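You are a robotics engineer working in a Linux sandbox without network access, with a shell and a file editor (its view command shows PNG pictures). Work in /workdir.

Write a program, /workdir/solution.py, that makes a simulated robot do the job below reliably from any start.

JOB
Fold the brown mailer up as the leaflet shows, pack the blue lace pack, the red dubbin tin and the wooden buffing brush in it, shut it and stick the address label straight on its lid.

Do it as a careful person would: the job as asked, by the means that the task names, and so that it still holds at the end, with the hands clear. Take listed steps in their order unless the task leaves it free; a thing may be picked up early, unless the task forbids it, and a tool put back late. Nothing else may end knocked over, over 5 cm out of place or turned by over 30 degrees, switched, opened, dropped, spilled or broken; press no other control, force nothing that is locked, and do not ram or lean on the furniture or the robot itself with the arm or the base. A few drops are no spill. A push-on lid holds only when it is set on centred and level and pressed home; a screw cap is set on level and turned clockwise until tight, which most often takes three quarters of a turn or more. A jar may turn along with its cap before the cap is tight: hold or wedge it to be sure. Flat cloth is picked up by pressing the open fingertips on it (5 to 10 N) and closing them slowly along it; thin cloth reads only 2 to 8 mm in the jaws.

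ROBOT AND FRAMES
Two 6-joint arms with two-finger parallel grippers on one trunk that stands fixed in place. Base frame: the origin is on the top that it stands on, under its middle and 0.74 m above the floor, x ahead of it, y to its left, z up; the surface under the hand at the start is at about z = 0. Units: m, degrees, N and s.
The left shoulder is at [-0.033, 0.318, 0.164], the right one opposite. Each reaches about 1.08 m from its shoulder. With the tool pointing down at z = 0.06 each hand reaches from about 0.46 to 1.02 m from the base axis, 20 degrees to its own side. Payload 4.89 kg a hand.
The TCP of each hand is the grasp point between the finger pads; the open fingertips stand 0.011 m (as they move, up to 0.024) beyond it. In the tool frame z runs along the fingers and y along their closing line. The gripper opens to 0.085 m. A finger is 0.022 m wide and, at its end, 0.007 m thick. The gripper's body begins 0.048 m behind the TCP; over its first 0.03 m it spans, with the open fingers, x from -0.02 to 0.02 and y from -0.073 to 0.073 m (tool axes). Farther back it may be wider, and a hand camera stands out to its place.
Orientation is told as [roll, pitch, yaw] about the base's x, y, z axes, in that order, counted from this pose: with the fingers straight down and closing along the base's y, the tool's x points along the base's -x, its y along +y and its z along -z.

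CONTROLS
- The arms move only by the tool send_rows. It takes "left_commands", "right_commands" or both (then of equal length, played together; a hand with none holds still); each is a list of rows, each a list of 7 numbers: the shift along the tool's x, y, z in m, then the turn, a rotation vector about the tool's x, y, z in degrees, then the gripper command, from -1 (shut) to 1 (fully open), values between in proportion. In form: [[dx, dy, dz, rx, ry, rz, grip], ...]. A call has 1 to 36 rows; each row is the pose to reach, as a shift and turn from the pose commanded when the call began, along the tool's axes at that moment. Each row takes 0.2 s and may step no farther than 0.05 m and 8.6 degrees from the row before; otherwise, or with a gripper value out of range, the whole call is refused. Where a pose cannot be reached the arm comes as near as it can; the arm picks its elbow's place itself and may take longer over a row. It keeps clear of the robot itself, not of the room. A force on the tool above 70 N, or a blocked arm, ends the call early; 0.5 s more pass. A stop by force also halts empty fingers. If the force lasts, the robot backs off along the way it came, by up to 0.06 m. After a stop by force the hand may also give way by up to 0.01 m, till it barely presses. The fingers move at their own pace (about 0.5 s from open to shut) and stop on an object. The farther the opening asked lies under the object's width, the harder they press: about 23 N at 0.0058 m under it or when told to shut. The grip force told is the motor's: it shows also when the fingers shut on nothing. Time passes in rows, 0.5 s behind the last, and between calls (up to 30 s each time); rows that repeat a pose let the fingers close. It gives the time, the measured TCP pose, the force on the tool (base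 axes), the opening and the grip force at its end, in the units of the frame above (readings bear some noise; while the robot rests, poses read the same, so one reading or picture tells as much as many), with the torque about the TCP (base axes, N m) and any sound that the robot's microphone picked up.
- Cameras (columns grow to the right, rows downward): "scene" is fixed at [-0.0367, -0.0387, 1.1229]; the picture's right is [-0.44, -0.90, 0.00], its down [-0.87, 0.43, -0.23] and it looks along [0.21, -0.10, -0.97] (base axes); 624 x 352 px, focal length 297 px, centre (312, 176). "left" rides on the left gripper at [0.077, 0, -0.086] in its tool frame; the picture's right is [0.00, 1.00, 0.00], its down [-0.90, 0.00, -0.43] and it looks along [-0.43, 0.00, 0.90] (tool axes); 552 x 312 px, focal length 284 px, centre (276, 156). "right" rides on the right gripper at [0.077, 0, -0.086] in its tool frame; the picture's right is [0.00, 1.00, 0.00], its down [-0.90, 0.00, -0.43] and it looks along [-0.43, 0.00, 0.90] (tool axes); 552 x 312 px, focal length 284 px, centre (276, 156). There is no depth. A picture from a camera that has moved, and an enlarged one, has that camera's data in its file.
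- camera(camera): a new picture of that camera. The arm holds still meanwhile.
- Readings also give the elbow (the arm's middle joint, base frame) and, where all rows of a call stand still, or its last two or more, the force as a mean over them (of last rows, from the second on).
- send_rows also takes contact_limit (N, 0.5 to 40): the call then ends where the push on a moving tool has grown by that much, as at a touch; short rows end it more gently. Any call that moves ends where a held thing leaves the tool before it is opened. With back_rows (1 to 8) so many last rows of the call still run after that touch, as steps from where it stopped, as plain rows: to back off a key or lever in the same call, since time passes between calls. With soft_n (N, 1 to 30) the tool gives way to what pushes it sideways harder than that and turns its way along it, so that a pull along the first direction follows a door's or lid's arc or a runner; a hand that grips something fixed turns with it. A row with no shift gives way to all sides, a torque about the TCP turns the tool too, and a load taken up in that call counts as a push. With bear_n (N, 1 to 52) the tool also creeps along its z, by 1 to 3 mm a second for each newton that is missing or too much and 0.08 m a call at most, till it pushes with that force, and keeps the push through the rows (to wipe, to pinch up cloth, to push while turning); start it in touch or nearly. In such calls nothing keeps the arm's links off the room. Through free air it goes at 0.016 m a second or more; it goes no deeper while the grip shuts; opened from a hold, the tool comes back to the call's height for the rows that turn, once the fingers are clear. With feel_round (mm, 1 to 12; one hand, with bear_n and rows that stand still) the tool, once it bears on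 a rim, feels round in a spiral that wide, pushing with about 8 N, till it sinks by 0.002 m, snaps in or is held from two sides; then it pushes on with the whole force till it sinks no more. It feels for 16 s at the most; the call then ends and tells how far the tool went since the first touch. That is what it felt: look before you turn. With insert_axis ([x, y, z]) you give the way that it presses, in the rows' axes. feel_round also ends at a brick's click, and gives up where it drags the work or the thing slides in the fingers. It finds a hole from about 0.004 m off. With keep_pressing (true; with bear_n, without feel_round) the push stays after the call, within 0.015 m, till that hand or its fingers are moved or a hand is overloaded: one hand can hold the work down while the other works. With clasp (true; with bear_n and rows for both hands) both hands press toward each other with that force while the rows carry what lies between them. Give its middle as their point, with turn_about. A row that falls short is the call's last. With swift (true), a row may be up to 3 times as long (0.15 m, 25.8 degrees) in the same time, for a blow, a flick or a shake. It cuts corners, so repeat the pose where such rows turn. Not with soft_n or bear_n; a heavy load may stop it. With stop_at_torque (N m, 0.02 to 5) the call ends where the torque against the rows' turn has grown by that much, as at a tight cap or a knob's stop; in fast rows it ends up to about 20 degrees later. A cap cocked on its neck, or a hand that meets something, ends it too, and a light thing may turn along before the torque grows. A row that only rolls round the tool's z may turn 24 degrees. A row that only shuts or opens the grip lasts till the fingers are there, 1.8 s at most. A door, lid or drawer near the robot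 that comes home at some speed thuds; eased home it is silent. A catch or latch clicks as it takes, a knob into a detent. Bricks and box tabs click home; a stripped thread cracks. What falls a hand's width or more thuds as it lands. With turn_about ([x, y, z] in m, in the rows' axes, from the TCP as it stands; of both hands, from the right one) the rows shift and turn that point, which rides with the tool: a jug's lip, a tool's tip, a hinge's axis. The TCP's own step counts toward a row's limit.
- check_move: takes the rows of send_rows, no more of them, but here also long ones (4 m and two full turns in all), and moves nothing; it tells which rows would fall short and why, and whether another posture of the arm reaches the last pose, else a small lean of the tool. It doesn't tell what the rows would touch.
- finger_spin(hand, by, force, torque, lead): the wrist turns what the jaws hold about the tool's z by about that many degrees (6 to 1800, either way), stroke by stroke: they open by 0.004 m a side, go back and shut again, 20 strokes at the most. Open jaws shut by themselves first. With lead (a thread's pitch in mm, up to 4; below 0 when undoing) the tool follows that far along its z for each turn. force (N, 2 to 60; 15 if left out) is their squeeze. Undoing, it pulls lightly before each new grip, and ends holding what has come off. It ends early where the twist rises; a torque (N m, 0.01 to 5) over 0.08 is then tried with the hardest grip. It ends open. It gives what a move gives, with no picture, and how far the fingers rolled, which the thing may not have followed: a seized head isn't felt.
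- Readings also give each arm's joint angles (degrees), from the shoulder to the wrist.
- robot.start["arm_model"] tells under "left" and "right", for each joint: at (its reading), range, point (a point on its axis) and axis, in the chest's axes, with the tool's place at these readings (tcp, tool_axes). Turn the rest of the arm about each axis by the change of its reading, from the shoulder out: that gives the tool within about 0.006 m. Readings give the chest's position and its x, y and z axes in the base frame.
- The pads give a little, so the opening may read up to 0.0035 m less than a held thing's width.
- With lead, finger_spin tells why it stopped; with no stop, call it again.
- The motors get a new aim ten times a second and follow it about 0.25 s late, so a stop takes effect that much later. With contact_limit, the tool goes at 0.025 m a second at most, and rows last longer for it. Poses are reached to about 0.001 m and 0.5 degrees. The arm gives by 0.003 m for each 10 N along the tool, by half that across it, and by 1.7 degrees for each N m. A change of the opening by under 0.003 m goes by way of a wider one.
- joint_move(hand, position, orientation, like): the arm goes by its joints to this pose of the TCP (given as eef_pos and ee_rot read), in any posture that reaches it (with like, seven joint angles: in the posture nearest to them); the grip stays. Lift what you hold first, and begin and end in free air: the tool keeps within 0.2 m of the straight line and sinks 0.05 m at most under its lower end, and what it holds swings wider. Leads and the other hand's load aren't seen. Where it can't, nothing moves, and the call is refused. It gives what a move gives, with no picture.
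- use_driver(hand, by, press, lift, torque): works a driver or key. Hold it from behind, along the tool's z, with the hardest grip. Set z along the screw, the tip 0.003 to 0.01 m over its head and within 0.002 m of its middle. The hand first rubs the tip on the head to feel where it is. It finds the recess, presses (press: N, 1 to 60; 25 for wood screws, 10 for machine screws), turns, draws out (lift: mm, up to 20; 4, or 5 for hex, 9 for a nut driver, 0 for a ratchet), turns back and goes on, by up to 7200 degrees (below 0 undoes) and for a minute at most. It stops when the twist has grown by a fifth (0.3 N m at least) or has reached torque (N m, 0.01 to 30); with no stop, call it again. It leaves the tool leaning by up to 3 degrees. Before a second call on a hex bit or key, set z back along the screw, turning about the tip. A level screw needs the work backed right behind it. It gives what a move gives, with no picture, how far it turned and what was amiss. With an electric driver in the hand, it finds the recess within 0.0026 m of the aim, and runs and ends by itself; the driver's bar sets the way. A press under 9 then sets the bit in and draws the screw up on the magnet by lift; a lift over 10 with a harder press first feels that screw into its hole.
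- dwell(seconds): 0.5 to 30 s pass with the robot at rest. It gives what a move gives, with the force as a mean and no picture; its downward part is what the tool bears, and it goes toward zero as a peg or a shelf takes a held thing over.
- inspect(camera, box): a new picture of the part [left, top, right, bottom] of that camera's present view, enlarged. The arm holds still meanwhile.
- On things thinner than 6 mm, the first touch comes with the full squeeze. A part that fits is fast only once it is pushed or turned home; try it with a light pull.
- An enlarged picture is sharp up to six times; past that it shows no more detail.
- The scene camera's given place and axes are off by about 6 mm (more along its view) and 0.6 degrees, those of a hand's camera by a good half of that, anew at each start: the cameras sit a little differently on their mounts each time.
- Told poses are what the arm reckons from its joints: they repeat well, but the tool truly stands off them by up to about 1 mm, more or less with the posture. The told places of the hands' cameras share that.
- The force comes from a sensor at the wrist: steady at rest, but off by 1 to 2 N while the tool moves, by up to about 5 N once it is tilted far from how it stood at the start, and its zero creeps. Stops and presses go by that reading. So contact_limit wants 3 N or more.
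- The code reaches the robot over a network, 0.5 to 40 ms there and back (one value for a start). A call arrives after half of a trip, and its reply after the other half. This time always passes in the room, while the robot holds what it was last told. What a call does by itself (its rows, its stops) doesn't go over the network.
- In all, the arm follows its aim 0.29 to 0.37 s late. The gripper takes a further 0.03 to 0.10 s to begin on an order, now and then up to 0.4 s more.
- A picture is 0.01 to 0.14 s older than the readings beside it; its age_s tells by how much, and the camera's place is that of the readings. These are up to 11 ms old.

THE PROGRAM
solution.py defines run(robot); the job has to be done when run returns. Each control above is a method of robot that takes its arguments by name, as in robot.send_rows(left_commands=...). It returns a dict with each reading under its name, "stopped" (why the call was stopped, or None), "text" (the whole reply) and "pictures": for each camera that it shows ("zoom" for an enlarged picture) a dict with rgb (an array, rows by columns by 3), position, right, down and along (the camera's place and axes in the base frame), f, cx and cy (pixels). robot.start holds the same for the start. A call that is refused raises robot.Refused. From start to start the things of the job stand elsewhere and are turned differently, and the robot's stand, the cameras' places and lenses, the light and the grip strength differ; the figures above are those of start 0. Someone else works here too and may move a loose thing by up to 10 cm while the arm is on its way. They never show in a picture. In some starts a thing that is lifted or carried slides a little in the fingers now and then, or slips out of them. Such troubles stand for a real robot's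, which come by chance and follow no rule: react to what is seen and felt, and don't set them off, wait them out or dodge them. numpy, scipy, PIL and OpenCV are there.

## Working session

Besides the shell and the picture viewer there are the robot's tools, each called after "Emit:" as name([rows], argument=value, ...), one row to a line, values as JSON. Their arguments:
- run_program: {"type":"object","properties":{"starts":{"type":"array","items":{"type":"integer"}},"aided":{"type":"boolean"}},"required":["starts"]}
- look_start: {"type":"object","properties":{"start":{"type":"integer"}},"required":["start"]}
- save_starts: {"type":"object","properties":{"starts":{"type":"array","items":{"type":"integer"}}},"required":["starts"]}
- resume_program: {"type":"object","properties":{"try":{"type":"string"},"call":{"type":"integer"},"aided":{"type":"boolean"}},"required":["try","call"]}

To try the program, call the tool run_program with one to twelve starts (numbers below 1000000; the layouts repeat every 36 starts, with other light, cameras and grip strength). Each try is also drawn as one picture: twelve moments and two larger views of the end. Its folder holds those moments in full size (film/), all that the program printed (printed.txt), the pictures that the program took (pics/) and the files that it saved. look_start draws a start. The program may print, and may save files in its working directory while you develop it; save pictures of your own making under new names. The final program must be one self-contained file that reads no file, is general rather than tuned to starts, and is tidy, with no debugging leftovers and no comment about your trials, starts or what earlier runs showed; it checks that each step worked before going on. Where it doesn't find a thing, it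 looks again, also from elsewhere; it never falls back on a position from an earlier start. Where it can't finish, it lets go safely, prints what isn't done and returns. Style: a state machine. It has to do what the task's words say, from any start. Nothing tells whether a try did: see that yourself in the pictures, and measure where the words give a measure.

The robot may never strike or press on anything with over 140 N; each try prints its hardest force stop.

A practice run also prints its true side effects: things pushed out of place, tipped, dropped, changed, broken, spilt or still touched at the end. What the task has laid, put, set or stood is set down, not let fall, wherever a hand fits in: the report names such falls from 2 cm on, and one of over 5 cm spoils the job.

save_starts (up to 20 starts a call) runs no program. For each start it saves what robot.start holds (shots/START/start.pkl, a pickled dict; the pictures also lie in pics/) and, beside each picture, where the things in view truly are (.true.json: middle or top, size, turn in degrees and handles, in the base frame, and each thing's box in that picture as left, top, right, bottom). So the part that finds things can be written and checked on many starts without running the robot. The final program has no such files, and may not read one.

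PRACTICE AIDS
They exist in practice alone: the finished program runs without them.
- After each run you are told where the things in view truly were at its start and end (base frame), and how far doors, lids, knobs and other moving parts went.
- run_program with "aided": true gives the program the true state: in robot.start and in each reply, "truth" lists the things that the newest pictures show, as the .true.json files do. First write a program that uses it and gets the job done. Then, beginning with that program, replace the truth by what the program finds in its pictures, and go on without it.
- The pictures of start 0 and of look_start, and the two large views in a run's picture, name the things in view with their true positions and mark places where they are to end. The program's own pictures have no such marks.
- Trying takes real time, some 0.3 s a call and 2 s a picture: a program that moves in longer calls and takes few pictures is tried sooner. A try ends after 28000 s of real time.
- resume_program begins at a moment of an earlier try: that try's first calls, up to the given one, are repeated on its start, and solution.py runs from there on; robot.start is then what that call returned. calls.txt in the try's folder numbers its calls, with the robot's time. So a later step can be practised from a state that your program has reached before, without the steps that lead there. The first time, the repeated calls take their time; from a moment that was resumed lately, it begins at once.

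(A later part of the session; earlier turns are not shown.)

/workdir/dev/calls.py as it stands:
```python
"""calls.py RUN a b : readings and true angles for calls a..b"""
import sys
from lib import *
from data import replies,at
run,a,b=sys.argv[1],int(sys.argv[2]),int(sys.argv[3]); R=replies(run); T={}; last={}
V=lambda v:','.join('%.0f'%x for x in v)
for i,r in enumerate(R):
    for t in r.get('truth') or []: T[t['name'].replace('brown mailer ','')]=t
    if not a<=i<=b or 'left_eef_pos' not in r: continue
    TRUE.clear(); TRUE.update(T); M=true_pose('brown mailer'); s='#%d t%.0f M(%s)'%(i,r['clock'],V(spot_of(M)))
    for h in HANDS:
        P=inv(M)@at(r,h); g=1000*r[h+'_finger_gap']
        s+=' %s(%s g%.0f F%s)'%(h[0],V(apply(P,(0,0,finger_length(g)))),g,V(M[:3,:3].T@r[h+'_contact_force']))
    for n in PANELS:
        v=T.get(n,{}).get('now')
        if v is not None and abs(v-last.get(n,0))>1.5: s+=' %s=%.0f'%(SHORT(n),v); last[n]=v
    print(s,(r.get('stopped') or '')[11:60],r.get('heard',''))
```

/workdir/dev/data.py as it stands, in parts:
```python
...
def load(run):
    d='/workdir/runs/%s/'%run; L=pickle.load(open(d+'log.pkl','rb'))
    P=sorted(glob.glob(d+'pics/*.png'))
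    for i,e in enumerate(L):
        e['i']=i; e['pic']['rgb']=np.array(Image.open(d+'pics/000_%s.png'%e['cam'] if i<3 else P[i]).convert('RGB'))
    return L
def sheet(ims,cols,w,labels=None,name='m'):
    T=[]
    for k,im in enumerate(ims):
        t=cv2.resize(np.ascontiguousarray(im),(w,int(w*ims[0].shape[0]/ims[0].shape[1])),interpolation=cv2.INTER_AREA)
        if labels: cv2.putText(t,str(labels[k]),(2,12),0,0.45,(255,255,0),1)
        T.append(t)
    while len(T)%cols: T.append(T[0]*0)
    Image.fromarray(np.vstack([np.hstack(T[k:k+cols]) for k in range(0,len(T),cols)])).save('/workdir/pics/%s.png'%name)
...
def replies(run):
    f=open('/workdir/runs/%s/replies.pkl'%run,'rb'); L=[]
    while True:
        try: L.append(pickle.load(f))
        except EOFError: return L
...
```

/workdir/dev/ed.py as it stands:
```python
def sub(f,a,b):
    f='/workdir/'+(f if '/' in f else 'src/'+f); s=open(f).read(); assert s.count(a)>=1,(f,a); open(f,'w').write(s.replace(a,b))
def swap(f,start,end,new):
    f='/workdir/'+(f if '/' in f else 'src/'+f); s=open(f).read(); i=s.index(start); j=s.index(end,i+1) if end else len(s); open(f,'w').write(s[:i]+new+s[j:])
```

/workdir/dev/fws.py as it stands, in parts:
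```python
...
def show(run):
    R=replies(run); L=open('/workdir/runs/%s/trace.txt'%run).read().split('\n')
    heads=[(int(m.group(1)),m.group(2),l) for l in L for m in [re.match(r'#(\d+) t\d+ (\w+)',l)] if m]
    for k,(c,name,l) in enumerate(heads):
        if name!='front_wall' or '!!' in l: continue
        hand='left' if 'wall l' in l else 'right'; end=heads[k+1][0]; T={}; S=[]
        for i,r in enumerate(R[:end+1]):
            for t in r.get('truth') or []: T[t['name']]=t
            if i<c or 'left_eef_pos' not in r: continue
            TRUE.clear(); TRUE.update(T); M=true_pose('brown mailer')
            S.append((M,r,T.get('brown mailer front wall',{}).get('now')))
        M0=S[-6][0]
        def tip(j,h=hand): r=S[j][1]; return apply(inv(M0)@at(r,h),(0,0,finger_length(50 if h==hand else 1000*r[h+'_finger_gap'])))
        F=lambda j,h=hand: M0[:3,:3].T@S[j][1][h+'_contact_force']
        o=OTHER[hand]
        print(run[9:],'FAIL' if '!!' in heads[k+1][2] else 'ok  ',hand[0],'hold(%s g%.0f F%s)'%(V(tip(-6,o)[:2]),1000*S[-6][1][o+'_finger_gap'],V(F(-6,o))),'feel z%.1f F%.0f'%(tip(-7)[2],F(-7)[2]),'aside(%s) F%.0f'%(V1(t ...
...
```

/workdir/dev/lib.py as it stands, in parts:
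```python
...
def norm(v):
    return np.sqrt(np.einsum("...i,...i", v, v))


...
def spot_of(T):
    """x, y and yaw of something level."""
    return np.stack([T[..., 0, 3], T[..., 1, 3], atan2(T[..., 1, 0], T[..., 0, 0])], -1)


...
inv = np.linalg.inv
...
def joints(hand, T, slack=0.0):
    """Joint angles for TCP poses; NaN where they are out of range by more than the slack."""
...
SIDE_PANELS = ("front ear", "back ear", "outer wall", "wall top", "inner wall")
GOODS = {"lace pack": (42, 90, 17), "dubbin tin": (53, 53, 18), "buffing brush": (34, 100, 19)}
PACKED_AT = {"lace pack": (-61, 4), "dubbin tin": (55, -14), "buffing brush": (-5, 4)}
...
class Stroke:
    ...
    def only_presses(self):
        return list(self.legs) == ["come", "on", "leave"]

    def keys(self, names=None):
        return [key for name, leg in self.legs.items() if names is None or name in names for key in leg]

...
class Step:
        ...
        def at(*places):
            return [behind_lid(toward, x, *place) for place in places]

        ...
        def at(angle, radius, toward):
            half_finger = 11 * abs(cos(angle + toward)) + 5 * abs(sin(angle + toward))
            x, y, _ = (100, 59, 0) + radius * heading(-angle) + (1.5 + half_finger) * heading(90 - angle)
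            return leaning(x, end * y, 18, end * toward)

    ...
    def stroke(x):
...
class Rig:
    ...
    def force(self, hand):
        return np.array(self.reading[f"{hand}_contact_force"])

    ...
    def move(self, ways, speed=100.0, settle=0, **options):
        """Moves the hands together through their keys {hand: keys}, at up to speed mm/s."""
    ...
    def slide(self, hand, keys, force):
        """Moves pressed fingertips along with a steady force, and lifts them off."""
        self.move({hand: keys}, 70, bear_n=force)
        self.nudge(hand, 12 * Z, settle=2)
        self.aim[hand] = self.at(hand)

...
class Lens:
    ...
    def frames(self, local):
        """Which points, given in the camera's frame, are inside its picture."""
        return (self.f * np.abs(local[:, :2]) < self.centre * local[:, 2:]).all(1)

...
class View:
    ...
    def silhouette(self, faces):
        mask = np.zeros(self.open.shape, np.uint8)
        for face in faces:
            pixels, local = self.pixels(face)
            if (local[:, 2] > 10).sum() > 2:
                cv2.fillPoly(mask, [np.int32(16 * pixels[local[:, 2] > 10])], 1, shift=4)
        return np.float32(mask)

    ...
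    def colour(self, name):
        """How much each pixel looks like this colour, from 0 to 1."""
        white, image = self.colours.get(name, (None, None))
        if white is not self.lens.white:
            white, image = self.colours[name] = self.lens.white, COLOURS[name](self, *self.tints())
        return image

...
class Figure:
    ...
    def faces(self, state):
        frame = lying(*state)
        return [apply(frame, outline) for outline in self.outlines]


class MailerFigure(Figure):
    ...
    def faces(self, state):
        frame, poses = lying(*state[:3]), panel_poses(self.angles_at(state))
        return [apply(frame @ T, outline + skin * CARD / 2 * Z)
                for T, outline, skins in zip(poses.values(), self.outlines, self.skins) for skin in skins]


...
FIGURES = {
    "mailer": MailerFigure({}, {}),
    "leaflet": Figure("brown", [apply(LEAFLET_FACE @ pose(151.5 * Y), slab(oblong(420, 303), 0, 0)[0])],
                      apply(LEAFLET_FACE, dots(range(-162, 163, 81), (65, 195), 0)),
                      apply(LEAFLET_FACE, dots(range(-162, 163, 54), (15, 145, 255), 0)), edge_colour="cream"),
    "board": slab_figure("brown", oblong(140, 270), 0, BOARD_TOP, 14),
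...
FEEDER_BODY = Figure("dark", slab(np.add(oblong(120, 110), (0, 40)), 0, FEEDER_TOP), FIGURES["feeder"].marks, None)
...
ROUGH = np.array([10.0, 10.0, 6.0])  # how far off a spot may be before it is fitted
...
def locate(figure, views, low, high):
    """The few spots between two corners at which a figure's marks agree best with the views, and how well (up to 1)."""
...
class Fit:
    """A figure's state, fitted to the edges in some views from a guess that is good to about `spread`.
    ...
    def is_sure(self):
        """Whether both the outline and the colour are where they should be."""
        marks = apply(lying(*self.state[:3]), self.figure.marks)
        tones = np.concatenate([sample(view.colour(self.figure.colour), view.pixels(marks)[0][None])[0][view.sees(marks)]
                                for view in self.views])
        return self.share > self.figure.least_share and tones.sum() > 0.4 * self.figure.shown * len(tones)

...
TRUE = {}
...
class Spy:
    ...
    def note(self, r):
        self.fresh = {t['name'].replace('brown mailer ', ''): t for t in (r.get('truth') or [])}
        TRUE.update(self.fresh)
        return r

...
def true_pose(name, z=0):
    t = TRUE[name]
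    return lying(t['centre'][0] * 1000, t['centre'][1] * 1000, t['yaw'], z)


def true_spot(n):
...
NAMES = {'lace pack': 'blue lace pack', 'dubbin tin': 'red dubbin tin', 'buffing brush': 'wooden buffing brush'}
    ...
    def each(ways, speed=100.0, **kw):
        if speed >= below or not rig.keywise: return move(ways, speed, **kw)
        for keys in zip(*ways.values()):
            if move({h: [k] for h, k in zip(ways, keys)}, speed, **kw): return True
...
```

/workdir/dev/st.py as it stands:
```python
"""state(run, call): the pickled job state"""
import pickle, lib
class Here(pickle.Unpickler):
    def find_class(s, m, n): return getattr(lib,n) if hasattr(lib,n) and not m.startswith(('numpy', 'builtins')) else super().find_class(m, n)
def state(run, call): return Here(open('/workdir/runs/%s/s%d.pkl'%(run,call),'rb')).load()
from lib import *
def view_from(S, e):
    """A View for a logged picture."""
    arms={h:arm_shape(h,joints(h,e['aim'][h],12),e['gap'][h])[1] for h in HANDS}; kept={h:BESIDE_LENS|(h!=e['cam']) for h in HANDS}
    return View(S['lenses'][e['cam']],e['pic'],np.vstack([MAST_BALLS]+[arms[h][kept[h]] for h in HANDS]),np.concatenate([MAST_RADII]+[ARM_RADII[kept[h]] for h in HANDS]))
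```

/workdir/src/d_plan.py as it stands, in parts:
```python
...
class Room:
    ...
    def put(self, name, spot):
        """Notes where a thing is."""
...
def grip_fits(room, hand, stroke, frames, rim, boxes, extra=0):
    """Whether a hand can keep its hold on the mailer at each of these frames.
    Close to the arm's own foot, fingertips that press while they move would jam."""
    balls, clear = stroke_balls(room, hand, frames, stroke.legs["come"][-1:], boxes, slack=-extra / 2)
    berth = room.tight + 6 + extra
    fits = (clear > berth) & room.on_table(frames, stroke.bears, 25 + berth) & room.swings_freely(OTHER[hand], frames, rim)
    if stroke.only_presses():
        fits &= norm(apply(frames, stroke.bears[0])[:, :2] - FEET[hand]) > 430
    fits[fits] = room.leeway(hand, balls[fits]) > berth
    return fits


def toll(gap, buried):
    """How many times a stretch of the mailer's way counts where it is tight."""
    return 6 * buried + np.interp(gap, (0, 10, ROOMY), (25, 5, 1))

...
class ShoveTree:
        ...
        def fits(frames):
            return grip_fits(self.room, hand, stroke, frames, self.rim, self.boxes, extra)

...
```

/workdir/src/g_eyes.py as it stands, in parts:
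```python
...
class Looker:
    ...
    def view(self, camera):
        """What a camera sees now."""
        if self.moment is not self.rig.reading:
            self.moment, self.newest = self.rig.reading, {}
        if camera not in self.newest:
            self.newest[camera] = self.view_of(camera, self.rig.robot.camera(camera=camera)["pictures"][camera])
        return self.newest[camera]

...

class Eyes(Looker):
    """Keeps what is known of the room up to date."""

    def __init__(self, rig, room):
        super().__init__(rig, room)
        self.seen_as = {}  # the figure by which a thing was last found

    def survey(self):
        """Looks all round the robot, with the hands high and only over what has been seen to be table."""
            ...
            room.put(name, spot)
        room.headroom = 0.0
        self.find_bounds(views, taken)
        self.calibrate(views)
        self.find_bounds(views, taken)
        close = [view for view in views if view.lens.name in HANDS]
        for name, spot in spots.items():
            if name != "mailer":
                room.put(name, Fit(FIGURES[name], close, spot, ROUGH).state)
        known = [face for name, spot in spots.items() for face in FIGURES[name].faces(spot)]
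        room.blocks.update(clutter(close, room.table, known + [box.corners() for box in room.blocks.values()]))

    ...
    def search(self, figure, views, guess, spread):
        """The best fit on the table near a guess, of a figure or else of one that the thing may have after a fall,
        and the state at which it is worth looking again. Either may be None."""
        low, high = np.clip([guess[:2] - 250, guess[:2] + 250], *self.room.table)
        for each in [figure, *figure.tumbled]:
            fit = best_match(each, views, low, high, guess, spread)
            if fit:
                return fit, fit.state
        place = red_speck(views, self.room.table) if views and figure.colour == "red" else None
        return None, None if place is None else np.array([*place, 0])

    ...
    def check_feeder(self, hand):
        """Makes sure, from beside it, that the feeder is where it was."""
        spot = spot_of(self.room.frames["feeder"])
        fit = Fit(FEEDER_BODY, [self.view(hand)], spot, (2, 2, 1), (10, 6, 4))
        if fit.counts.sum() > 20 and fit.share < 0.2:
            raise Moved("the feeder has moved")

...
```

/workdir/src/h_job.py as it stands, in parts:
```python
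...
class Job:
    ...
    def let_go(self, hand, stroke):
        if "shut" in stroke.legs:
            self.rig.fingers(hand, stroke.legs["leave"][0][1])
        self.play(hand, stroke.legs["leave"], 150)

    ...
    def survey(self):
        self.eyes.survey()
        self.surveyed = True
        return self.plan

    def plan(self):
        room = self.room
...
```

```bash
cat > /tmp/e8.py <<'E'
from ed import *
sub('d_plan.py','''    """Whether a hand can keep its hold on the mailer at each of these frames.
    Close to the arm's own foot, fingertips that press while they move would jam."""''','''    """Whether a hand can take and keep its hold on the mailer at each of these frames, with its last
    joint well short of the stop. Close to the arm's own foot, fingertips that press while they move would jam."""''')
sub('d_plan.py','''    if stroke.only_presses():
        fits &= norm(apply''','''    fits[fits] = np.abs(joints(hand, frames[fits] @ stroke.keys()[0][0])[:, 5]) < 166
    if stroke.only_presses():
        fits &= norm(apply''')
swap('h_job.py','''        if stroke.only_presses():
            rig.slide(''','''        return self.plan

    def front_wall''','''        try:
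            if stroke.only_presses():
                rig.slide(hand, keys, 14)
            else:
                rig.move({hand: keys}, 85)
        finally:
            self.room.put("mailer", spot_of(rig.aim[hand] @ inv(poses[-1]) @ frames[-1]))
            self.let_go(hand, stroke)
''')
E
cd /workdir/dev; python - < /tmp/e8.py; ./build.sh dev/t_rec.py; cat > /tmp/t8.py <<'E'
from data import *
from st import *
run='088_start195'; L=load(run); S=state(run,[int(f.split('/s')[-1][:-4]) for f in sorted(glob.glob('/workdir/runs/%s/s5*.pkl'%run))][-1]); room=S['room']
print(spot_of(room.frames['feeder']).round(1))
es=[e for e in L if 510<e['call']<=535 and 'peel' in e['tag'] or 'feeder' in e['tag'] and e['call']<535 or 510<e['call']<=535 and 'find_thing' in e['tag']]
ims=[];lab=[]
for e in es:
    v=view_from(S,e); TRUE.clear(); TRUE.update(e['true']); t=true_spot('feeder')
    f=Fit(FEEDER_BODY,[v],spot_of(room.frames['feeder']),(2,2,1),(10,6,4)); g=Fit(FIGURES['feeder'],[v],t,ROUGH)
    print(e['call'],e['cam'],e['tag'][-25:],t.round(1),f.counts,f.share.round(2),g.state.round(1),g.counts,g.share.round(2))
    im=e['pic']['rgb'].copy(); m=v.silhouette(FEEDER_BODY.faces(spot_of(room.frames['feeder']))); cs,_=cv2.findContours(np.uint8(m),cv2.RETR_LIST,cv2.CHAIN_APPROX_NONE); cv2.drawContours(im,cs,-1,(0,255,0),1)
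    if 'check_f' in e['tag'] and len(ims)<2: ims+=[im,np.uint8(255*np.dstack([v.colour('dark')*(0.4+0.6*v.open)]*3))]
sheet(ims,2,450)
E
python - < /tmp/t8.py; head -1 ../runs/088_start195/trace.txt
```

```text
[ 217.5    5.4 -160.8]
512 right /run/wrapper/peel/look_at [212.3   7.8 109. ] [182] 0.0 [212.4   7.7 109. ] [58] 0.66
513 scene g/find/find_near/views_of [212.3   7.8 109. ] [188] 0.0 [208.1   7.5 108.8] [59] 0.49
515 right ng/find/find_near/look_at [212.3   7.8 109. ] [202] 0.0 [212.4   7.1 109. ] [62] 0.61
519 right /run/wrapper/peel/look_at [212.3   7.8 109. ] [196] 0.0 [212.8   7.5 109. ] [59] 0.64
520 scene g/find/find_near/views_of [212.3   7.8 109. ] [188] 0.01 [207.7   7.4 108.8] [59] 0.49
523 right wrapper/peel/check_feeder [212.3   7.8 109. ] [131] 0.0 [212.6   7.9 108.6] [37] 0.68
528 right /run/wrapper/peel/look_at [212.3   7.8 109. ] [164] 0.01 [212.4   8.3 109.1] [55] 0.65
529 scene g/find/find_near/views_of [212.3   7.8 109. ] [188] 0.0 [207.3   6.9 109.5] [59] 0.49
531 right wrapper/peel/check_feeder [212.3   7.8 109. ] [131] 0.0 [212.4   8.  108.7] [37] 0.68
#0 t0 survey table -420,-870,395,1100 walls -445,-895,1000,1125 ['25,-745', '255,-735'] l(-1,-1,-0) b(-0,-0,-0) f(-3,6,-89) lp(-1,0,0) dt(-0,-0,-55) bb(0,1,-1) @237,384,87 p19 c10
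```

```bash
cd /workdir/dev; cat > /tmp/t9.py <<'E'
from data import *
from st import *
import os
for run in ['088_start%d'%n for n in (195,194,210,204,207,212,211,197)]:
    L=load(run); c=min(int(f.split('/s')[-1][:-4]) for f in glob.glob('/workdir/runs/%s/s*.pkl'%run)); S=state(run,c)
    es=[e for e in L if e['call']<=c and 'aim' in e and e['cam']!='scene']; V=[view_from(S,e) for e in es]
    TRUE.clear(); TRUE.update(L[-1]['true']); t=true_spot('feeder')
    out=''
    for k in range(4):
        f=Fit(FIGURES['feeder'],V,t+(0,0,90*k),ROUGH); b=Fit(FEEDER_BODY,V,f.state,(2,2,1),(10,6,4)); out+=' %.2f/%.2f%s'%(f.share,b.share,'s'*int(f.is_sure()))
    print(run,out,[((s-t).round().astype(int).tolist(),round(float(x),2)) for s,x in locate(FIGURES['feeder'],V,t[:2]-60,t[:2]+60)[:2]])
    if '195' in run:
        e=[e for e in L if e['call']==512][0]; v=view_from(S,e); sheet([e['pic']['rgb'],np.uint8(255*np.dstack([v.colour('dark')*(0.4+0.6*v.open)]*3))],2,450)
E
python - < /tmp/t9.py
```

```text
088_start195  0.50/0.55s 0.53/0.01s 0.50/0.05 0.53/0.03s [([0, 5, 4], 0.56), ([50, 20, -94], 0.19)]
088_start194  0.62/0.62s 0.41/0.01 0.62/0.05 0.41/0.03s [([0, 0, 2], 0.75), ([-50, 10, -88], 0.17)]
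088_start210  0.60/0.50s 0.54/0.01 0.60/0.09s 0.54/0.04s [([-5, 0, 274], 0.76), ([0, 60, 154], 0.31)]
088_start204  0.91/0.80s 0.61/0.05s 0.91/0.10s 0.61/0.03s [([0, 5, 355], 0.79), ([-5, -25, 445], 0.62)]
088_start207  0.63/0.61s 0.47/0.00 0.63/0.10 0.47/0.01s [([5, -5, 357], 0.7), ([0, -30, 357], 0.51)]
088_start212  0.46/0.66s 0.58/0.01 0.46/0.06 0.58/0.01s [([0, 0, -5], 0.77), ([0, -55, -5], 0.37)]
088_start211  0.76/0.53s 0.53/0.01 0.76/0.06s 0.53/0.01s [([5, 5, -81], 0.76), ([20, -55, -6], 0.31)]
088_start197  0.48/0.44s 0.37/0.00 0.48/0.05 0.37/0.00s [([5, 5, 0], 0.7), ([-45, 25, 270], 0.17)]
```

```bash
cat > /tmp/e9.py <<'E'
from ed import *
sub('g_eyes.py','''class Eyes(Looker):''','''def feeder_body(views, spot):
    return Fit(FEEDER_BODY, views, spot, (2, 2, 1), (10, 6, 4))


def right_way_round(fit):
    """The feeder's label is nearly square: only its body tells which way it faces."""
    if fit.figure is not FIGURES["feeder"]:
        return fit
    fits = [Fit(fit.figure, fit.views, fit.state + (0, 0, turn), ROUGH) for turn in (0, 90, 180, 270)]
    return max(fits, key=lambda each: feeder_body(each.views, each.state).share)


class Eyes(Looker):''')
sub('g_eyes.py','room.put(name, Fit(FIGURES[name], close, spot, ROUGH).state)','room.put(name, right_way_round(Fit(FIGURES[name], close, spot, ROUGH)).state)')
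sub('g_eyes.py','''            if fit:
                return fit
        raise Lost''','''            if fit:
                return right_way_round(fit)
        raise Lost''')
sub('g_eyes.py','''        spot = spot_of(self.room.frames["feeder"])
        fit = Fit(FEEDER_BODY, [self.view(hand)], spot, (2, 2, 1), (10, 6, 4))
''','''        fit = feeder_body([self.view(hand)], spot_of(self.room.frames["feeder"]))
''')
E
cd /workdir/dev; python - < /tmp/e9.py; ./build.sh dev/t_rec.py; for r in ../runs/088*; do head -1 $r/trace.txt | grep -o " f([^)]*)" | tr '\n' ' '; done; echo; python calls.py 088_start207 417 457 | cut -c1-170; sed -n '/^def wing_steps/,/^def goods_grip/p' ../src/c_strokes.py
```

```text
 f(0,-1,-0)  f(-3,6,-89)  f(1,1,-0)  f(1,1,1)  f(3,-2,0)  f(0,1,1)  f(1,-1,-1)  f(1,-2,0)  f(-1,-1,0)  f(1,-1,1)  f(-1,-3,-1)  f(-3,1,0) 
#417 t836 M(490,275,-122) l(-78,-127,342 g85 F0,0,1) r(64,-59,53 g60 F-0,-1,0) fw=90 bw=91 rfe=90 rbe=90 row=90 rwt=87 riw=92 rlw=91 lfe=90 lbe=90 low=90 lwt=85 liw=95 ll
#418 t837 M(490,275,-122) l(-78,-127,342 g85 F1,-0,1) r(64,-68,100 g60 F-1,-1,-0)  
#421 t839 M(498,267,-116) l(-94,-129,342 g85 F1,-0,1) r(130,-31,124 g70 F-0,-0,0) rlw=76  
#422 t846 M(498,267,-116) l(4,56,293 g60 F0,-1,1) r(130,-31,124 g70 F0,-1,0)  
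#426 t866 M(498,267,-116) l(4,56,293 g60 F1,-0,1) r(135,-7,125 g70 F0,-1,0)  
#427 t867 M(498,267,-116) l(-38,66,293 g60 F1,-0,1) r(135,-7,125 g70 F0,-1,0)  
#430 t869 M(498,267,-116) l(-38,66,293 g60 F1,-0,1) r(107,-7,89 g70 F1,-1,0) rlw=83  
#431 t871 M(503,268,-115) l(-34,63,293 g60 F1,0,1) r(109,-13,76 g68 F2,-2,13)  
#432 t872 M(503,268,-115) l(-34,63,293 g60 F1,-1,1) r(108,-13,76 g69 F3,-4,21)  
#436 t873 M(503,268,-115) l(-38,69,230 g60 F1,-0,2) r(108,-13,76 g69 F4,-4,20)  
#437 t875 M(504,268,-115) l(-37,67,225 g3 F1,-1,1) r(109,-13,76 g69 F4,-3,20) l=-5  
#438 t878 M(505,268,-116) l(-38,36,209 g3 F-0,-2,3) r(109,-12,76 g69 F1,-3,20) bw=89 l=-1 tf=63  
#439 t880 M(506,268,-116) l(-37,35,209 g3 F-1,-2,4) r(109,-13,76 g69 F1,-3,20)  
#440 t882 M(506,268,-116) l(-37,47,221 g3 F1,-0,5) r(110,-13,76 g69 F1,-3,20) tf=32  
#441 t883 M(506,268,-116) l(-37,47,222 g30 F0,-0,1) r(109,-13,76 g69 F1,-2,20)  
#442 t886 M(506,268,-116) l(-37,81,246 g75 F0,-0,1) r(110,-13,76 g69 F2,-2,19)  
#443 t891 M(501,273,-113) l(-36,-4,130 g60 F1,-1,4) r(112,-14,75 g70 F1,1,2) l=33 tf=113 rwt=94 riw=86 rlw=89 row 22 (right hand): the held thing left the tool 
#444 t892 M(501,273,-113) l(-36,-3,130 g62 F1,1,4) r(113,-15,74 g71 F1,-5,16)  
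#445 t893 M(501,274,-114) l(-36,-5,117 g56 F-1,0,4) r(114,-12,74 g70 F1,0,3) l=40 tf=124 row 5 (right hand): the held thing left the tool; 
#446 t895 M(501,274,-114) l(-36,-5,118 g56 F0,2,2) r(113,-12,74 g71 F2,-5,18)  
#447 t896 M(501,274,-114) l(-36,-13,97 g56 F1,0,4) r(114,-12,75 g74 F-0,-0,0) l=57 row 4 (left hand): the held thing left the tool;  
#448 t897 M(501,274,-114) l(-36,-13,97 g56 F-0,0,3) r(113,-12,74 g72 F1,-4,16)  
#449 t899 M(501,274,-114) l(-36,-14,93 g54 F-1,-2,7) r(113,-12,74 g72 F1,-4,16) l=62  
#450 t901 M(499,278,-112) l(-34,-27,79 g82 F4,-4,25) r(116,-12,74 g72 F1,-3,15) fw=85 l=80 tf=100  
#451 t906 M(499,278,-112) l(-34,-26,79 g82 F4,-3,25) r(115,-12,74 g72 F2,-4,15)  
#452 t907 M(500,278,-112) l(-34,-29,97 g81 F1,-0,1) r(116,-13,74 g70 F2,-0,2) l=76 row 3 (left hand): the held thing left the tool;  
#453 t908 M(500,278,-112) l(-34,-29,96 g81 F1,-0,1) r(116,-13,73 g72 F2,-4,15)  
#454 t909 M(500,278,-112) l(-33,-29,127 g81 F1,-0,1) r(116,-13,73 g72 F2,-5,15)  
#455 t910 M(500,278,-112) l(-33,-29,127 g81 F0,-0,1) r(143,-8,124 g70 F0,-0,0)  
def wing_steps(folds, side):
    """One finger sweeps a wing round, and the other backs the lid for the last of the way."""
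    def fingers(x, front, back):
        return key((x, (front + back) / 2, 143), 180, 65, 0, back - front)

    def at(angle, back):
        x, y, _ = (92.3, 59, 0) + 45 * heading(-angle) + 1.5 * heading(90 - angle)
        return fingers(x + 4.6, y - 7 * (angle < 90), back)

    stroke = Stroke(
        come=[fingers(195, 95, 125)],
        fold=[fingers(142, 90, 120), at(0, 95), at(30, 85), at(60, 80), at(90, 78), at(115, 74), at(135, 68),
              at(158, 60.5)],
        leave=[at(120, 78), at(85, 80), fingers(135, 15, 80)])
    s = SIDES[side]
    hold = front_pinches([(-30 * s, 0), (-55 * s, 0), (-45 * s, -20 * s)])
    return [Step("wing", folds, [stroke.on_side(s)], {END: {f"{side} lid wing": 90}}, hold=(hold, None))]


def shutting_steps(folds):
    """The hand creases the tuck flap in a pinch. Astride the lid's corner, one finger then
    guides the flap in behind the front wall while the other brings the lid down."""
    def stroke(x):
        def point(lid, tuck, beyond, off):
            """The point that far beyond the flap's crease, and off the card's outer side."""
            poses = panel_poses({"back wall": 90, "lid": lid, "tuck flap": tuck})
            return apply(poses["tuck flap" if beyond > 0 else "lid"], (x, 250.5 + beyond, -off))

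        def pinch(lid, tuck, beyond=32.0, gap=0.0):
            return key(point(lid, tuck, beyond, -1.5), 180, lid + tuck, 270, gap)

        def front_at(tip, lean, gap):
            return key(tip + rot(X, lean) @ Y * gap / 2, 180, lean, 270, gap)

        def astride(lid, tuck, beyond=47.0):
            front = point(lid, tuck, beyond, 0)
            span = point(lid, tuck, -55, 0) - front
            return front_at(front, atan2(span[2], span[1]), norm(span))

        def closing(lid, lean, off=0.0):
            return front_at(point(lid, 0, -55, off) - rot(X, lean) @ Y * 80, lean, 80)

        return Stroke(
            abs(x),
            come=[pinch(-2, 0, 100, 60)],
            take=[(pinch(-3, 0)[0], 60.0)],
            crease=[pinch(-3, a) for a in (0, 16, 32, 48, 64)],
            ease=[pinch(-3, a) for a in (48, 33)],
            over=[pinch(-3, 33, 85, 30), front_at(point(0, 33, 80, 30), 0, 60), front_at(point(0, 33, 57, 20), -10, 75)],
            guide=[front_at(point(lid, tuck, beyond, off), lean, 75) for lid, tuck, beyond, off, lean in
                   ((2, 36, 56, 5, -10), (8, 58, 54, 2, -10), (14, 78, 53, 0, -10), (26, 90, 51, 0, -5))]
            + [astride(*angles) for angles in 
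               ((39, 97), (45, 110), (49, 118), (58, 118), (69, 117, 39))],
            close=[closing(80, 16), closing(90, 12, -3)],
            leave=[closing(90, 12, 55)])

    work = [way for x in (0, -40) for way in stroke(x).either_way()]
    return [Step("shut", folds, [way.on_side(s) for way in work], {END: {"lid": 90, "tuck flap": 90}},
                 hold=([rim_press().on_side(s)], None)) for s in (1, -1)]


def rim_press():
    """Fingertips pressed on the top of a side wall, clear of the lid's way."""
    over, near, on = (key((x, -5, z), 0, 24, 0, gap=70) for x, z in ((135, 125), (106.5, 88), (106.5, 77.5)))
    return Stroke(0, (90, 0, 0), come=[over, near], on=[on], leave=[near, over])


def goods_grip(name):
```

```bash
cd /workdir/dev; for r in ../runs/088* ../runs/087*; do echo -n "${r: -3} "; grep "verify" $r/trace.txt | grep -v '!!' | grep -o " [-0-9]*,[-0-9]*,[-0-9]* t[0-9]*" | tr '\n' ' '; echo; done; cat > shuts.py <<'E'
"""shuts.py RUN..: force at the end of closing"""
import sys,re,os
from lib import *
from data import replies,at
V=lambda v:','.join('%.0f'%x for x in v)
for run in map(os.path.basename,sys.argv[1:]):
    R=replies(run); L=open('/workdir/runs/%s/trace.txt'%run).read().split('\n')
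    heads=[(int(m.group(1)),m.group(2),l) for l in L for m in [re.match(r'#(\d+) t\d+ (\w+)',l)] if m]
    for k,(c,name,l) in enumerate(heads):
        if name!='shut' or '!!' in l: continue
        hand='left' if 'shut l' in l else 'right'; end=heads[k+1][0]; T={}; S=[]
        for i,r in enumerate(R[:end+1]):
            for t in r.get('truth') or []: T[t['name']]=t
            if i<c or 'left_eef_pos' not in r: continue
            TRUE.clear(); TRUE.update(T); M=true_pose('brown mailer')
            S.append((M,r,[T.get('brown mailer '+n,{}).get('now') for n in ('lid','tuck flap','front wall')]))
        j=[j for j in range(1,len(S)) if S[j][1]['clock']-S[j-1][1]['clock']>3.9 and norm(at(S[j][1],hand)[:3,3]-at(S[j-1][1],hand)[:3,3])<2][-1]
        M,r,a=S[j]; print(run[9:],hand[0],'tcp',(inv(M)@at(r,hand))[:3,3].round(1),'F',V(M[:3,:3].T@r[hand+'_contact_force']),a,'maxtf',max(s[2][1] or 0 for s in S),'moved',V(spot_of(inv(S[1][0])@M)),r.get('heard',''))
E
python shuts.py ../runs/088* ../runs/087*; sed -n '/^def goods_grip/,/^def label_pinch/p' ../src/c_strokes.py
```

```text
194  -61,4,-90 t0  49,-15,21 t0  -5,3,-90 t0  15,4,-0 t2  15,4,-0 t2 
195  -60,3,-88 t0  50,-20,145 t0  -4,-1,89 t0 
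196  -61,5,-90 t0  52,-14,38 t0  -6,6,-90 t0  16,3,-0 t2  16,3,-0 t2 
197  -61,3,89 t0  52,-17,-162 t0  -6,4,90 t0  15,2,-0 t2  15,2,-0 t2 
200  -60,4,90 t0  52,-13,28 t0  -4,3,-90 t0  14,3,-0 t2  14,3,-0 t2 
204  -60,-0,90 t0  52,-16,7 t0  -7,7,91 t0  17,6,1 t2  18,5,1 t2 
207  -61,3,89 t0  51,-17,33 t0  -5,3,90 t0 
208  -59,12,-90 t0  54,-14,-171 t0  -4,6,-90 t0  13,2,1 t2  13,3,1 t2 
209 
210 
211 
212  -61,4,-90 t0  51,-13,-38 t0  -6,3,-90 t0  13,3,0 t2  13,3,0 t2 
192  -59,1,-86 t0  50,-14,177 t0  -6,5,90 t0  14,4,0 t2  14,4,0 t2 
205  -58,2,88 t0  52,-15,9 t0  -4,6,90 t0  15,0,0 t2  15,0,0 t2 
194 l tcp [ -0.  -42.4  81.5] F -0,0,2 [90.9, 88.6, 84.1] maxtf 112.6 moved 1,2,1 
195 l tcp [ -2.9 -36.7  83.2] F -1,1,10 [91.3, 88.2, 84.0] maxtf 118.0 moved 2,-2,-1 
196 r tcp [ -2.1 -31.5  85.7] F 0,1,12 [86.6, 91.9, 83.9] maxtf 118.7 moved 4,-8,-4 
197 r tcp [ 37.5 -45.2  82.1] F 0,1,2 [89.7, 90.0, 89.3] maxtf 114.4 moved 2,3,3 
200 r tcp [  0.3 -42.3  81. ] F -1,2,5 [91.3, 88.4, 89.3] maxtf 119.0 moved -1,1,-0 
204 r tcp [ -0.7 -42.1  82.4] F -0,0,3 [90.3, 89.4, 89.9] maxtf 112.3 moved 1,1,-0 
207 l tcp [-34.6 -29.   90.2] F 4,-3,25 [80.0, 100.0, 84.9] maxtf 125.6 moved -10,-4,4 
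208 l tcp [  0.3 -41.1  81.9] F -1,0,3 [89.9, 89.5, 84.1] maxtf 115.1 moved -1,0,0 
212 l tcp [ -0.6 -42.1  81.8] F 1,-1,4 [90.3, 89.4, 89.2] maxtf 115.2 moved 1,1,0 
192 r tcp [  2.  -36.4  82.6] F 0,1,7 [91.3, 88.2, 83.9] maxtf 116.9 moved -2,-4,2 
205 l tcp [  0.5 -41.6  83.6] F 1,-2,7 [90.7, 88.8, 84.7] maxtf 114.9 moved 0,0,-0 
def goods_grip(name):
    return tool((0, 0, 7), 270, 12, 270, GOODS[name][0])


def goods_picks(name):
    """One of the goods taken across its width, in its own frame. Taken a little askew, it turns into line."""
    grip, wide = goods_grip(name), GOODS[name][0] + 26
    stroke = Stroke(come=[(shifted(grip, up * Z), wide) for up in (70, 25, 0)], leave=[(shifted(grip, 55 * Z), 0.0)])
    if name == "dubbin tin":
        return [stroke.changed(lying(0, 0, turn)) for turn in range(0, 360, 30)]
    return [stroke.changed(lying(0, 0, turn + askew), cost=8 * abs(askew)) for turn in (0, 180) for askew in (0, -12, 12)]


def goods_placing(name):
    """The hand is too wide to stand upright beside a side wall, so there it leans to the middle."""
    width, (x, y) = GOODS[name][0], PACKED_AT[name]
    s = np.sign(x) * (abs(x) > 30)
    down = pose((x, y, CARD + 0.5)) @ hinge((-s * width / 2, 0, 0), Y, -22 * s) @ goods_grip(name)
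    over, low = (shifted(down, (-inward * s, -min(y, 5), up)) for inward, up in ((14, 105), (8, 14)))
    return Stroke(bears=(x, y, 0), come=[(over, 0.0), (low, 0.0)], down=[(down, 0.0)],
                  leave=[(T, width + 7) for T in (down, shifted(down, (-5 * s, 0, 18)), over)])


def label_pinch(aside, camera, bend, rolls=(0, 0, 0), up=0.0):
```

```bash
cd /workdir/dev; cat > /tmp/t10.py <<'E'
from data import *
from st import *
run='088_start207'; L=load(run)
print([(e['call'],e['cam'][0]) for e in L if 418<e['call']<515])
es=[e for e in L if e['call'] in (434,435,456,457,490,492)]
sheet([e['pic']['rgb'] for e in es],3,480,[e['call'] for e in es])
for e in L:
    if 340<e['call']<700:
        TRUE.clear(); TRUE.update(e['true'])
        for n in e['fresh']:
            if n in NAMES.values() and n.split()[-1] in ('pack','tin','brush') and 'brown mailer' in e['fresh'] and e['call']%3==0: print(e['call'],n[-5:],spot_of(inv(true_pose('brown mailer'))@true_pose(n)).round(),end=';')
            if 'left lid wing' in n and e['call']>400: print(e['call'],'llw',TRUE[n].get('now'),end=';')
E
python - < /tmp/t10.py
```

```text
[(419, 'l'), (420, 'r'), (423, 'l'), (424, 'r'), (425, 's'), (428, 'l'), (429, 'r'), (433, 'l'), (434, 'r'), (456, 'l'), (457, 'r'), (460, 'l'), (461, 'r'), (465, 'l'), (466, 'r'), (468, 'l'), (469, 's'), (470, 'r'), (472, 'l'), (479, 'l'), (480, 'r'), (490, 'r'), (492, 'r'), (493, 'l'), (496, 'l'), (497, 'r'), (501, 'l'), (502, 'r'), (504, 'l'), (505, 's'), (507, 'l'), (509, 'l'), (511, 'l'), (512, 'r'), (514, 'l')]
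345  pack [-61.   3.  89.];345 n tin [ 51. -17.  33.];345 brush [-6. -1. 90.];351  pack [-66.   4.  88.];351 n tin [ 55. -18.  31.];351 brush [-5.  3. 90.];354  pack [-66.   4.  88.];354 n tin [ 55. -18.  31.];354 brush [-5.  3. 90.];372  pack [-67.   3.  89.];372 n tin [ 54. -18.  32.];372 brush [-6.  3. 90.];384  pack [-68.   3.  89.];384 n tin [ 53. -18.  31.];384 brush [-6.  3. 90.];390  pack [-68.   3.  89.];390 n tin [ 53. -18.  31.];390 brush [-6.  3. 90.];393  pack [-68.   3.  90.];393 n tin [ 54. -18.  32.];393 brush [-6.  3. 90.];401 llw 90.6;402  pack [-68.   3.  90.];402 n tin [ 54. -18.  32.];402 brush [-6.  3. 90.];402 llw 90.6;404 llw 90.6;406 llw 90.6;407 llw 90.6;408  pack [-68.   3.  90.];408 n tin [ 54. -18.  32.];408 brush [-6.  3. 90.];408 llw 90.6;412 llw 90.6;420  pack [-68.   3.  90.];420 n tin [ 55. -18.  32.];420 brush [-7.  3. 90.];423  pack [-68.   2.  90.];423 n tin [ 55. -19.  31.];423 brush [-6.  3. 90.];423 llw 90.5;424 llw 90.5;425 llw 90.5;428 llw 90.5;429  pack [-68.   2.  90.];429 n tin [ 55. -19.  31.];429 brush [-6.  3. 90.];429 llw 90.5;433 llw 90.4;434 llw 90.4;456  pack [-69.   1.  91.];456 llw 90.4;457 llw 90.4;479 llw 90.4;480  pack [-70.   1.  91.];480 llw 90.4;490 llw 90.7;492  pack [-70.   1.  91.];492 llw 90.7;493 llw 90.7;514 llw 90.7;524 llw 90.7;526 llw 90.7;527 llw 90.7;529 llw 90.7;531 llw 90.7;533 llw 90.7;534 llw 90.7;575 llw 90.6;577 llw 90.6;585 n tin [ 55. -18.  32.];608 llw 90.6;612 llw 90.6;
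```

View /workdir/pics/m.png

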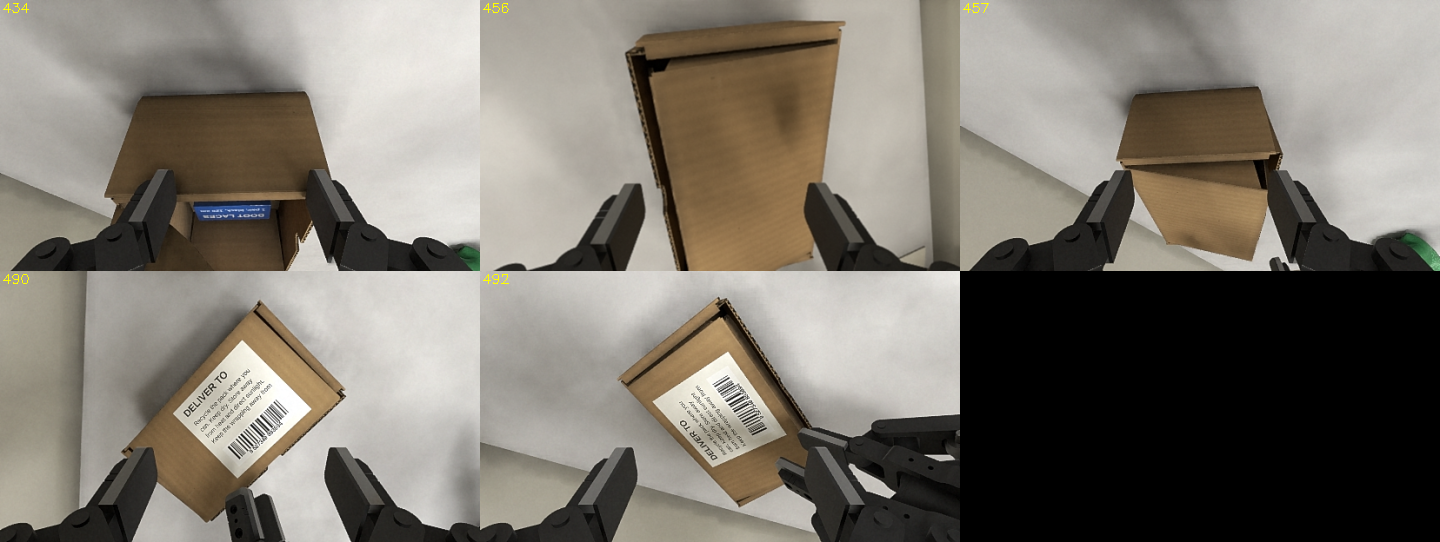

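```bash
cd /workdir/dev; python calls.py 088_start207 481 489 | cut -c1-130; echo; for r in 194 197 200 212; do grep -B1 "'wing' did" ../runs/088_start$r/trace.txt | cut -c1-130; done; a=$(grep -B1 "'wing' did" ../runs/088_start194/trace.txt | head -1 | grep -o "^#[0-9]*" | tr -d '#'); python calls.py 088_start194 $a $((a+18)) | cut -c1-150
```

```text
#481 t950 M(525,264,-124) l(-21,-25,104 g1 F4,-5,32) r(352,-8,336 g70 F0,-0,0) fw=85 bw=90 l=81 tf=96 rfe=90 rbe=90 row=90 rwt=93 
#482 t952 M(525,264,-124) l(-21,-25,103 g1 F5,-3,30) r(45,13,129 g0 F-0,-1,0)  
#483 t954 M(525,264,-124) l(-21,-25,103 g1 F4,-3,30) r(46,14,87 g0 F-0,-0,1)  
#484 t955 M(525,264,-124) l(-21,-25,103 g1 F4,-3,30) r(46,14,86 g0 F5,-1,23)  
#485 t956 M(525,264,-124) l(-21,-25,103 g1 F4,-2,30) r(46,14,86 g0 F5,-1,19)  
#486 t958 M(525,265,-124) l(-19,-15,100 g25 F0,-1,5) r(46,15,86 g0 F5,-0,20)  
#487 t961 M(526,265,-124) l(-19,-44,142 g24 F0,-1,1) r(47,14,86 g0 F5,-0,20)  
#488 t963 M(525,265,-124) l(-19,-43,142 g24 F0,-1,1) r(46,14,110 g0 F-0,0,-0)  
#489 t966 M(525,265,-124) l(-19,-43,142 g24 F-0,-1,1) r(22,5,210 g85 F-0,-0,0)  

#347 t592 wing l ERR(1,-1,1) p4 c0
#361 t613 verify !!Trouble: the step 'wing' did not work [] rlw=89/1 p5 c2
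#420 t700 wing l p4 c0
#434 t724 verify !!Trouble: the step 'wing' did not work [] ERR(2,5,-1) rlw=89/1 p5 c2
--
#443 t731 wing l p4 c0
#457 t765 verify !!Trouble: the step 'wing' did not work [] ERR(1,5,-1) p5 c1
#378 t682 wing l ERR(4,-0,1) p4 c0
#392 t702 verify !!Trouble: the step 'wing' did not work [] ERR(4,1,-0) rlw=89/1 p5 c2
#385 t677 wing l p4 c0
#399 t700 verify !!Trouble: the step 'wing' did not work [] rlw=89/2 p5 c2
#348 t594 M(331,108,3) l(190,492,334 g66 F-0,-0,0) r(-31,-67,100 g60 F0,-0,1) fw=90 bw=91 rfe=90 rbe=90 row=90 rwt=88 riw=92 lfe=90 lbe=90 low=90 lwt=
#349 t597 M(331,108,3) l(195,110,142 g30 F2,-2,-2) r(-31,-67,100 g60 F-0,-0,1)  
#352 t599 M(331,108,3) l(195,110,142 g30 F2,-2,-1) r(-29,-58,43 g60 F-0,-1,1)  
#353 t600 M(331,109,3) l(195,109,142 g30 F2,-2,-1) r(-29,-59,38 g3 F0,-1,0)  
#357 t604 M(329,109,4) l(60,50,142 g20 F4,-2,-1) r(-28,-59,38 g3 F-2,-1,0) rlw=154  
#358 t609 M(330,109,4) l(59,50,142 g20 F3,-3,-1) r(-29,-59,38 g3 F-2,-0,0)  
#359 t611 M(331,109,3) l(135,50,142 g65 F1,-3,-1) r(-29,-59,38 g3 F-1,-1,0) rlw=89  
#360 t612 M(331,109,3) l(136,49,142 g65 F1,-3,-1) r(-29,-59,43 g61 F-0,-1,0)  
#361 t613 M(331,109,3) l(136,49,142 g65 F2,-3,-1) r(-27,-69,100 g61 F-0,0,0)  
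#365 t617 M(331,109,3) l(96,15,355 g85 F0,-1,0) r(-27,-69,100 g61 F0,0,0)  
```

```bash
cd /workdir/dev; cat > packs.py <<'E'
"""packs.py RUN..: where the goods lie in the box as time goes on"""
import sys,re,os
from lib import *
from data import replies,at
V=lambda v:','.join('%.0f'%x for x in v)
for run in map(os.path.basename,sys.argv[1:]):
    T={}; H={n:[] for n in GOODS}
    for i,r in enumerate(replies(run)):
        fresh={t['name']:t for t in r.get('truth') or []}; T.update(fresh)
        if 'brown mailer' not in fresh: continue
        TRUE.clear(); TRUE.update(T); M=true_pose('brown mailer')
        for n in GOODS:
            if NAMES[n] in fresh:
                P=inv(M)@true_pose(NAMES[n]); p=P[:2,3]; z=fresh[NAMES[n]].get('centre',[0,0,0])[2]
                if abs(p[0])<95 and abs(p[1])<59 and z<0.0135 and (not H[n] or norm(p-H[n][-1])>2.2): H[n].append(p)
    if H['lace pack']: print(run[9:],' | '.join(' '.join(V(p) for p in H[n]) for n in GOODS))
E
python packs.py ../runs/088* ../runs/087* ../runs/085*; python calls.py 088_start207 345 351 | cut -c1-130
```

```text
194 -61,4 -60,6 -59,9 | 49,-15 52,-16 | -5,3
195 -60,3 -63,2 -60,7 | 50,-20 55,-21 | -4,-1 -3,1
196 -61,5 -64,5 -63,9 | 52,-14 54,-14 55,-17 | -6,6
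197 -61,3 -63,3 -60,6 -62,8 | 52,-17 | -6,4 -5,7
200 -60,4 -58,7 -57,10 | 52,-13 55,-14 | -4,3
204 -60,-0 -62,1 -62,4 | 52,-16 52,-19 | -7,7
207 -61,3 -66,4 -68,2 -70,0 | 51,-17 55,-18 | -5,3 -7,2 -7,4
208 -59,12 -62,13 -63,9 | 54,-14 56,-14 56,-12 56,-14 | -4,6
212 -61,4 -62,7 | 51,-13 55,-14 | -6,3 -6,6
192 -59,1 -64,0 -62,4 | 50,-14 54,-15 55,-17 | -6,5
205 -58,2 -61,3 -59,7 | 52,-15 54,-16 | -4,6
150 -61,3 -61,6 -60,8 | 52,-17 | -6,3
154 -60,3 -62,0 | 52,-17 55,-17 | -4,-0
155 -61,3 -61,5 -61,7 | 53,-14 55,-15 | -5,7
157 -61,4 -60,7 | 51,-21 | -6,2
162 -62,6 -63,3 | 52,-16 55,-15 | -6,3
166 -63,3 | 50,-16 52,-17 | -6,3
167 -59,1 -62,1 -60,2 -61,5 | 51,-15 54,-16 | -5,3
168 -60,3 -59,6 -61,1 -56,-12 -57,-7 -58,-9 | 43,-9 48,-9 67,-32 67,-30 | -5,3 -2,-7
171 -61,5 |  | 
178 -61,3 -64,3 -68,7 | 53,-17 55,-17 54,-14 | -6,3
#347 t696 M(429,414,-38) l(-92,80,334 g60 F0,-1,1) r(-5,-0,24 g34 F-0,-0,0) fw=90 bw=84 rfe=90 rbe=90 row=90 rwt=87 riw=92 lfe=90 
#348 t698 M(429,414,-38) l(-92,80,334 g60 F-0,-1,1) r(-6,4,10 g34 F-0,-0,1)  
#349 t699 M(429,414,-38) l(-92,80,334 g60 F0,-1,1) r(-6,3,11 g41 F-0,-0,1)  
#350 t702 M(429,414,-38) l(-92,80,334 g60 F0,-1,1) r(-6,-0,116 g41 F-1,-0,0)  
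```

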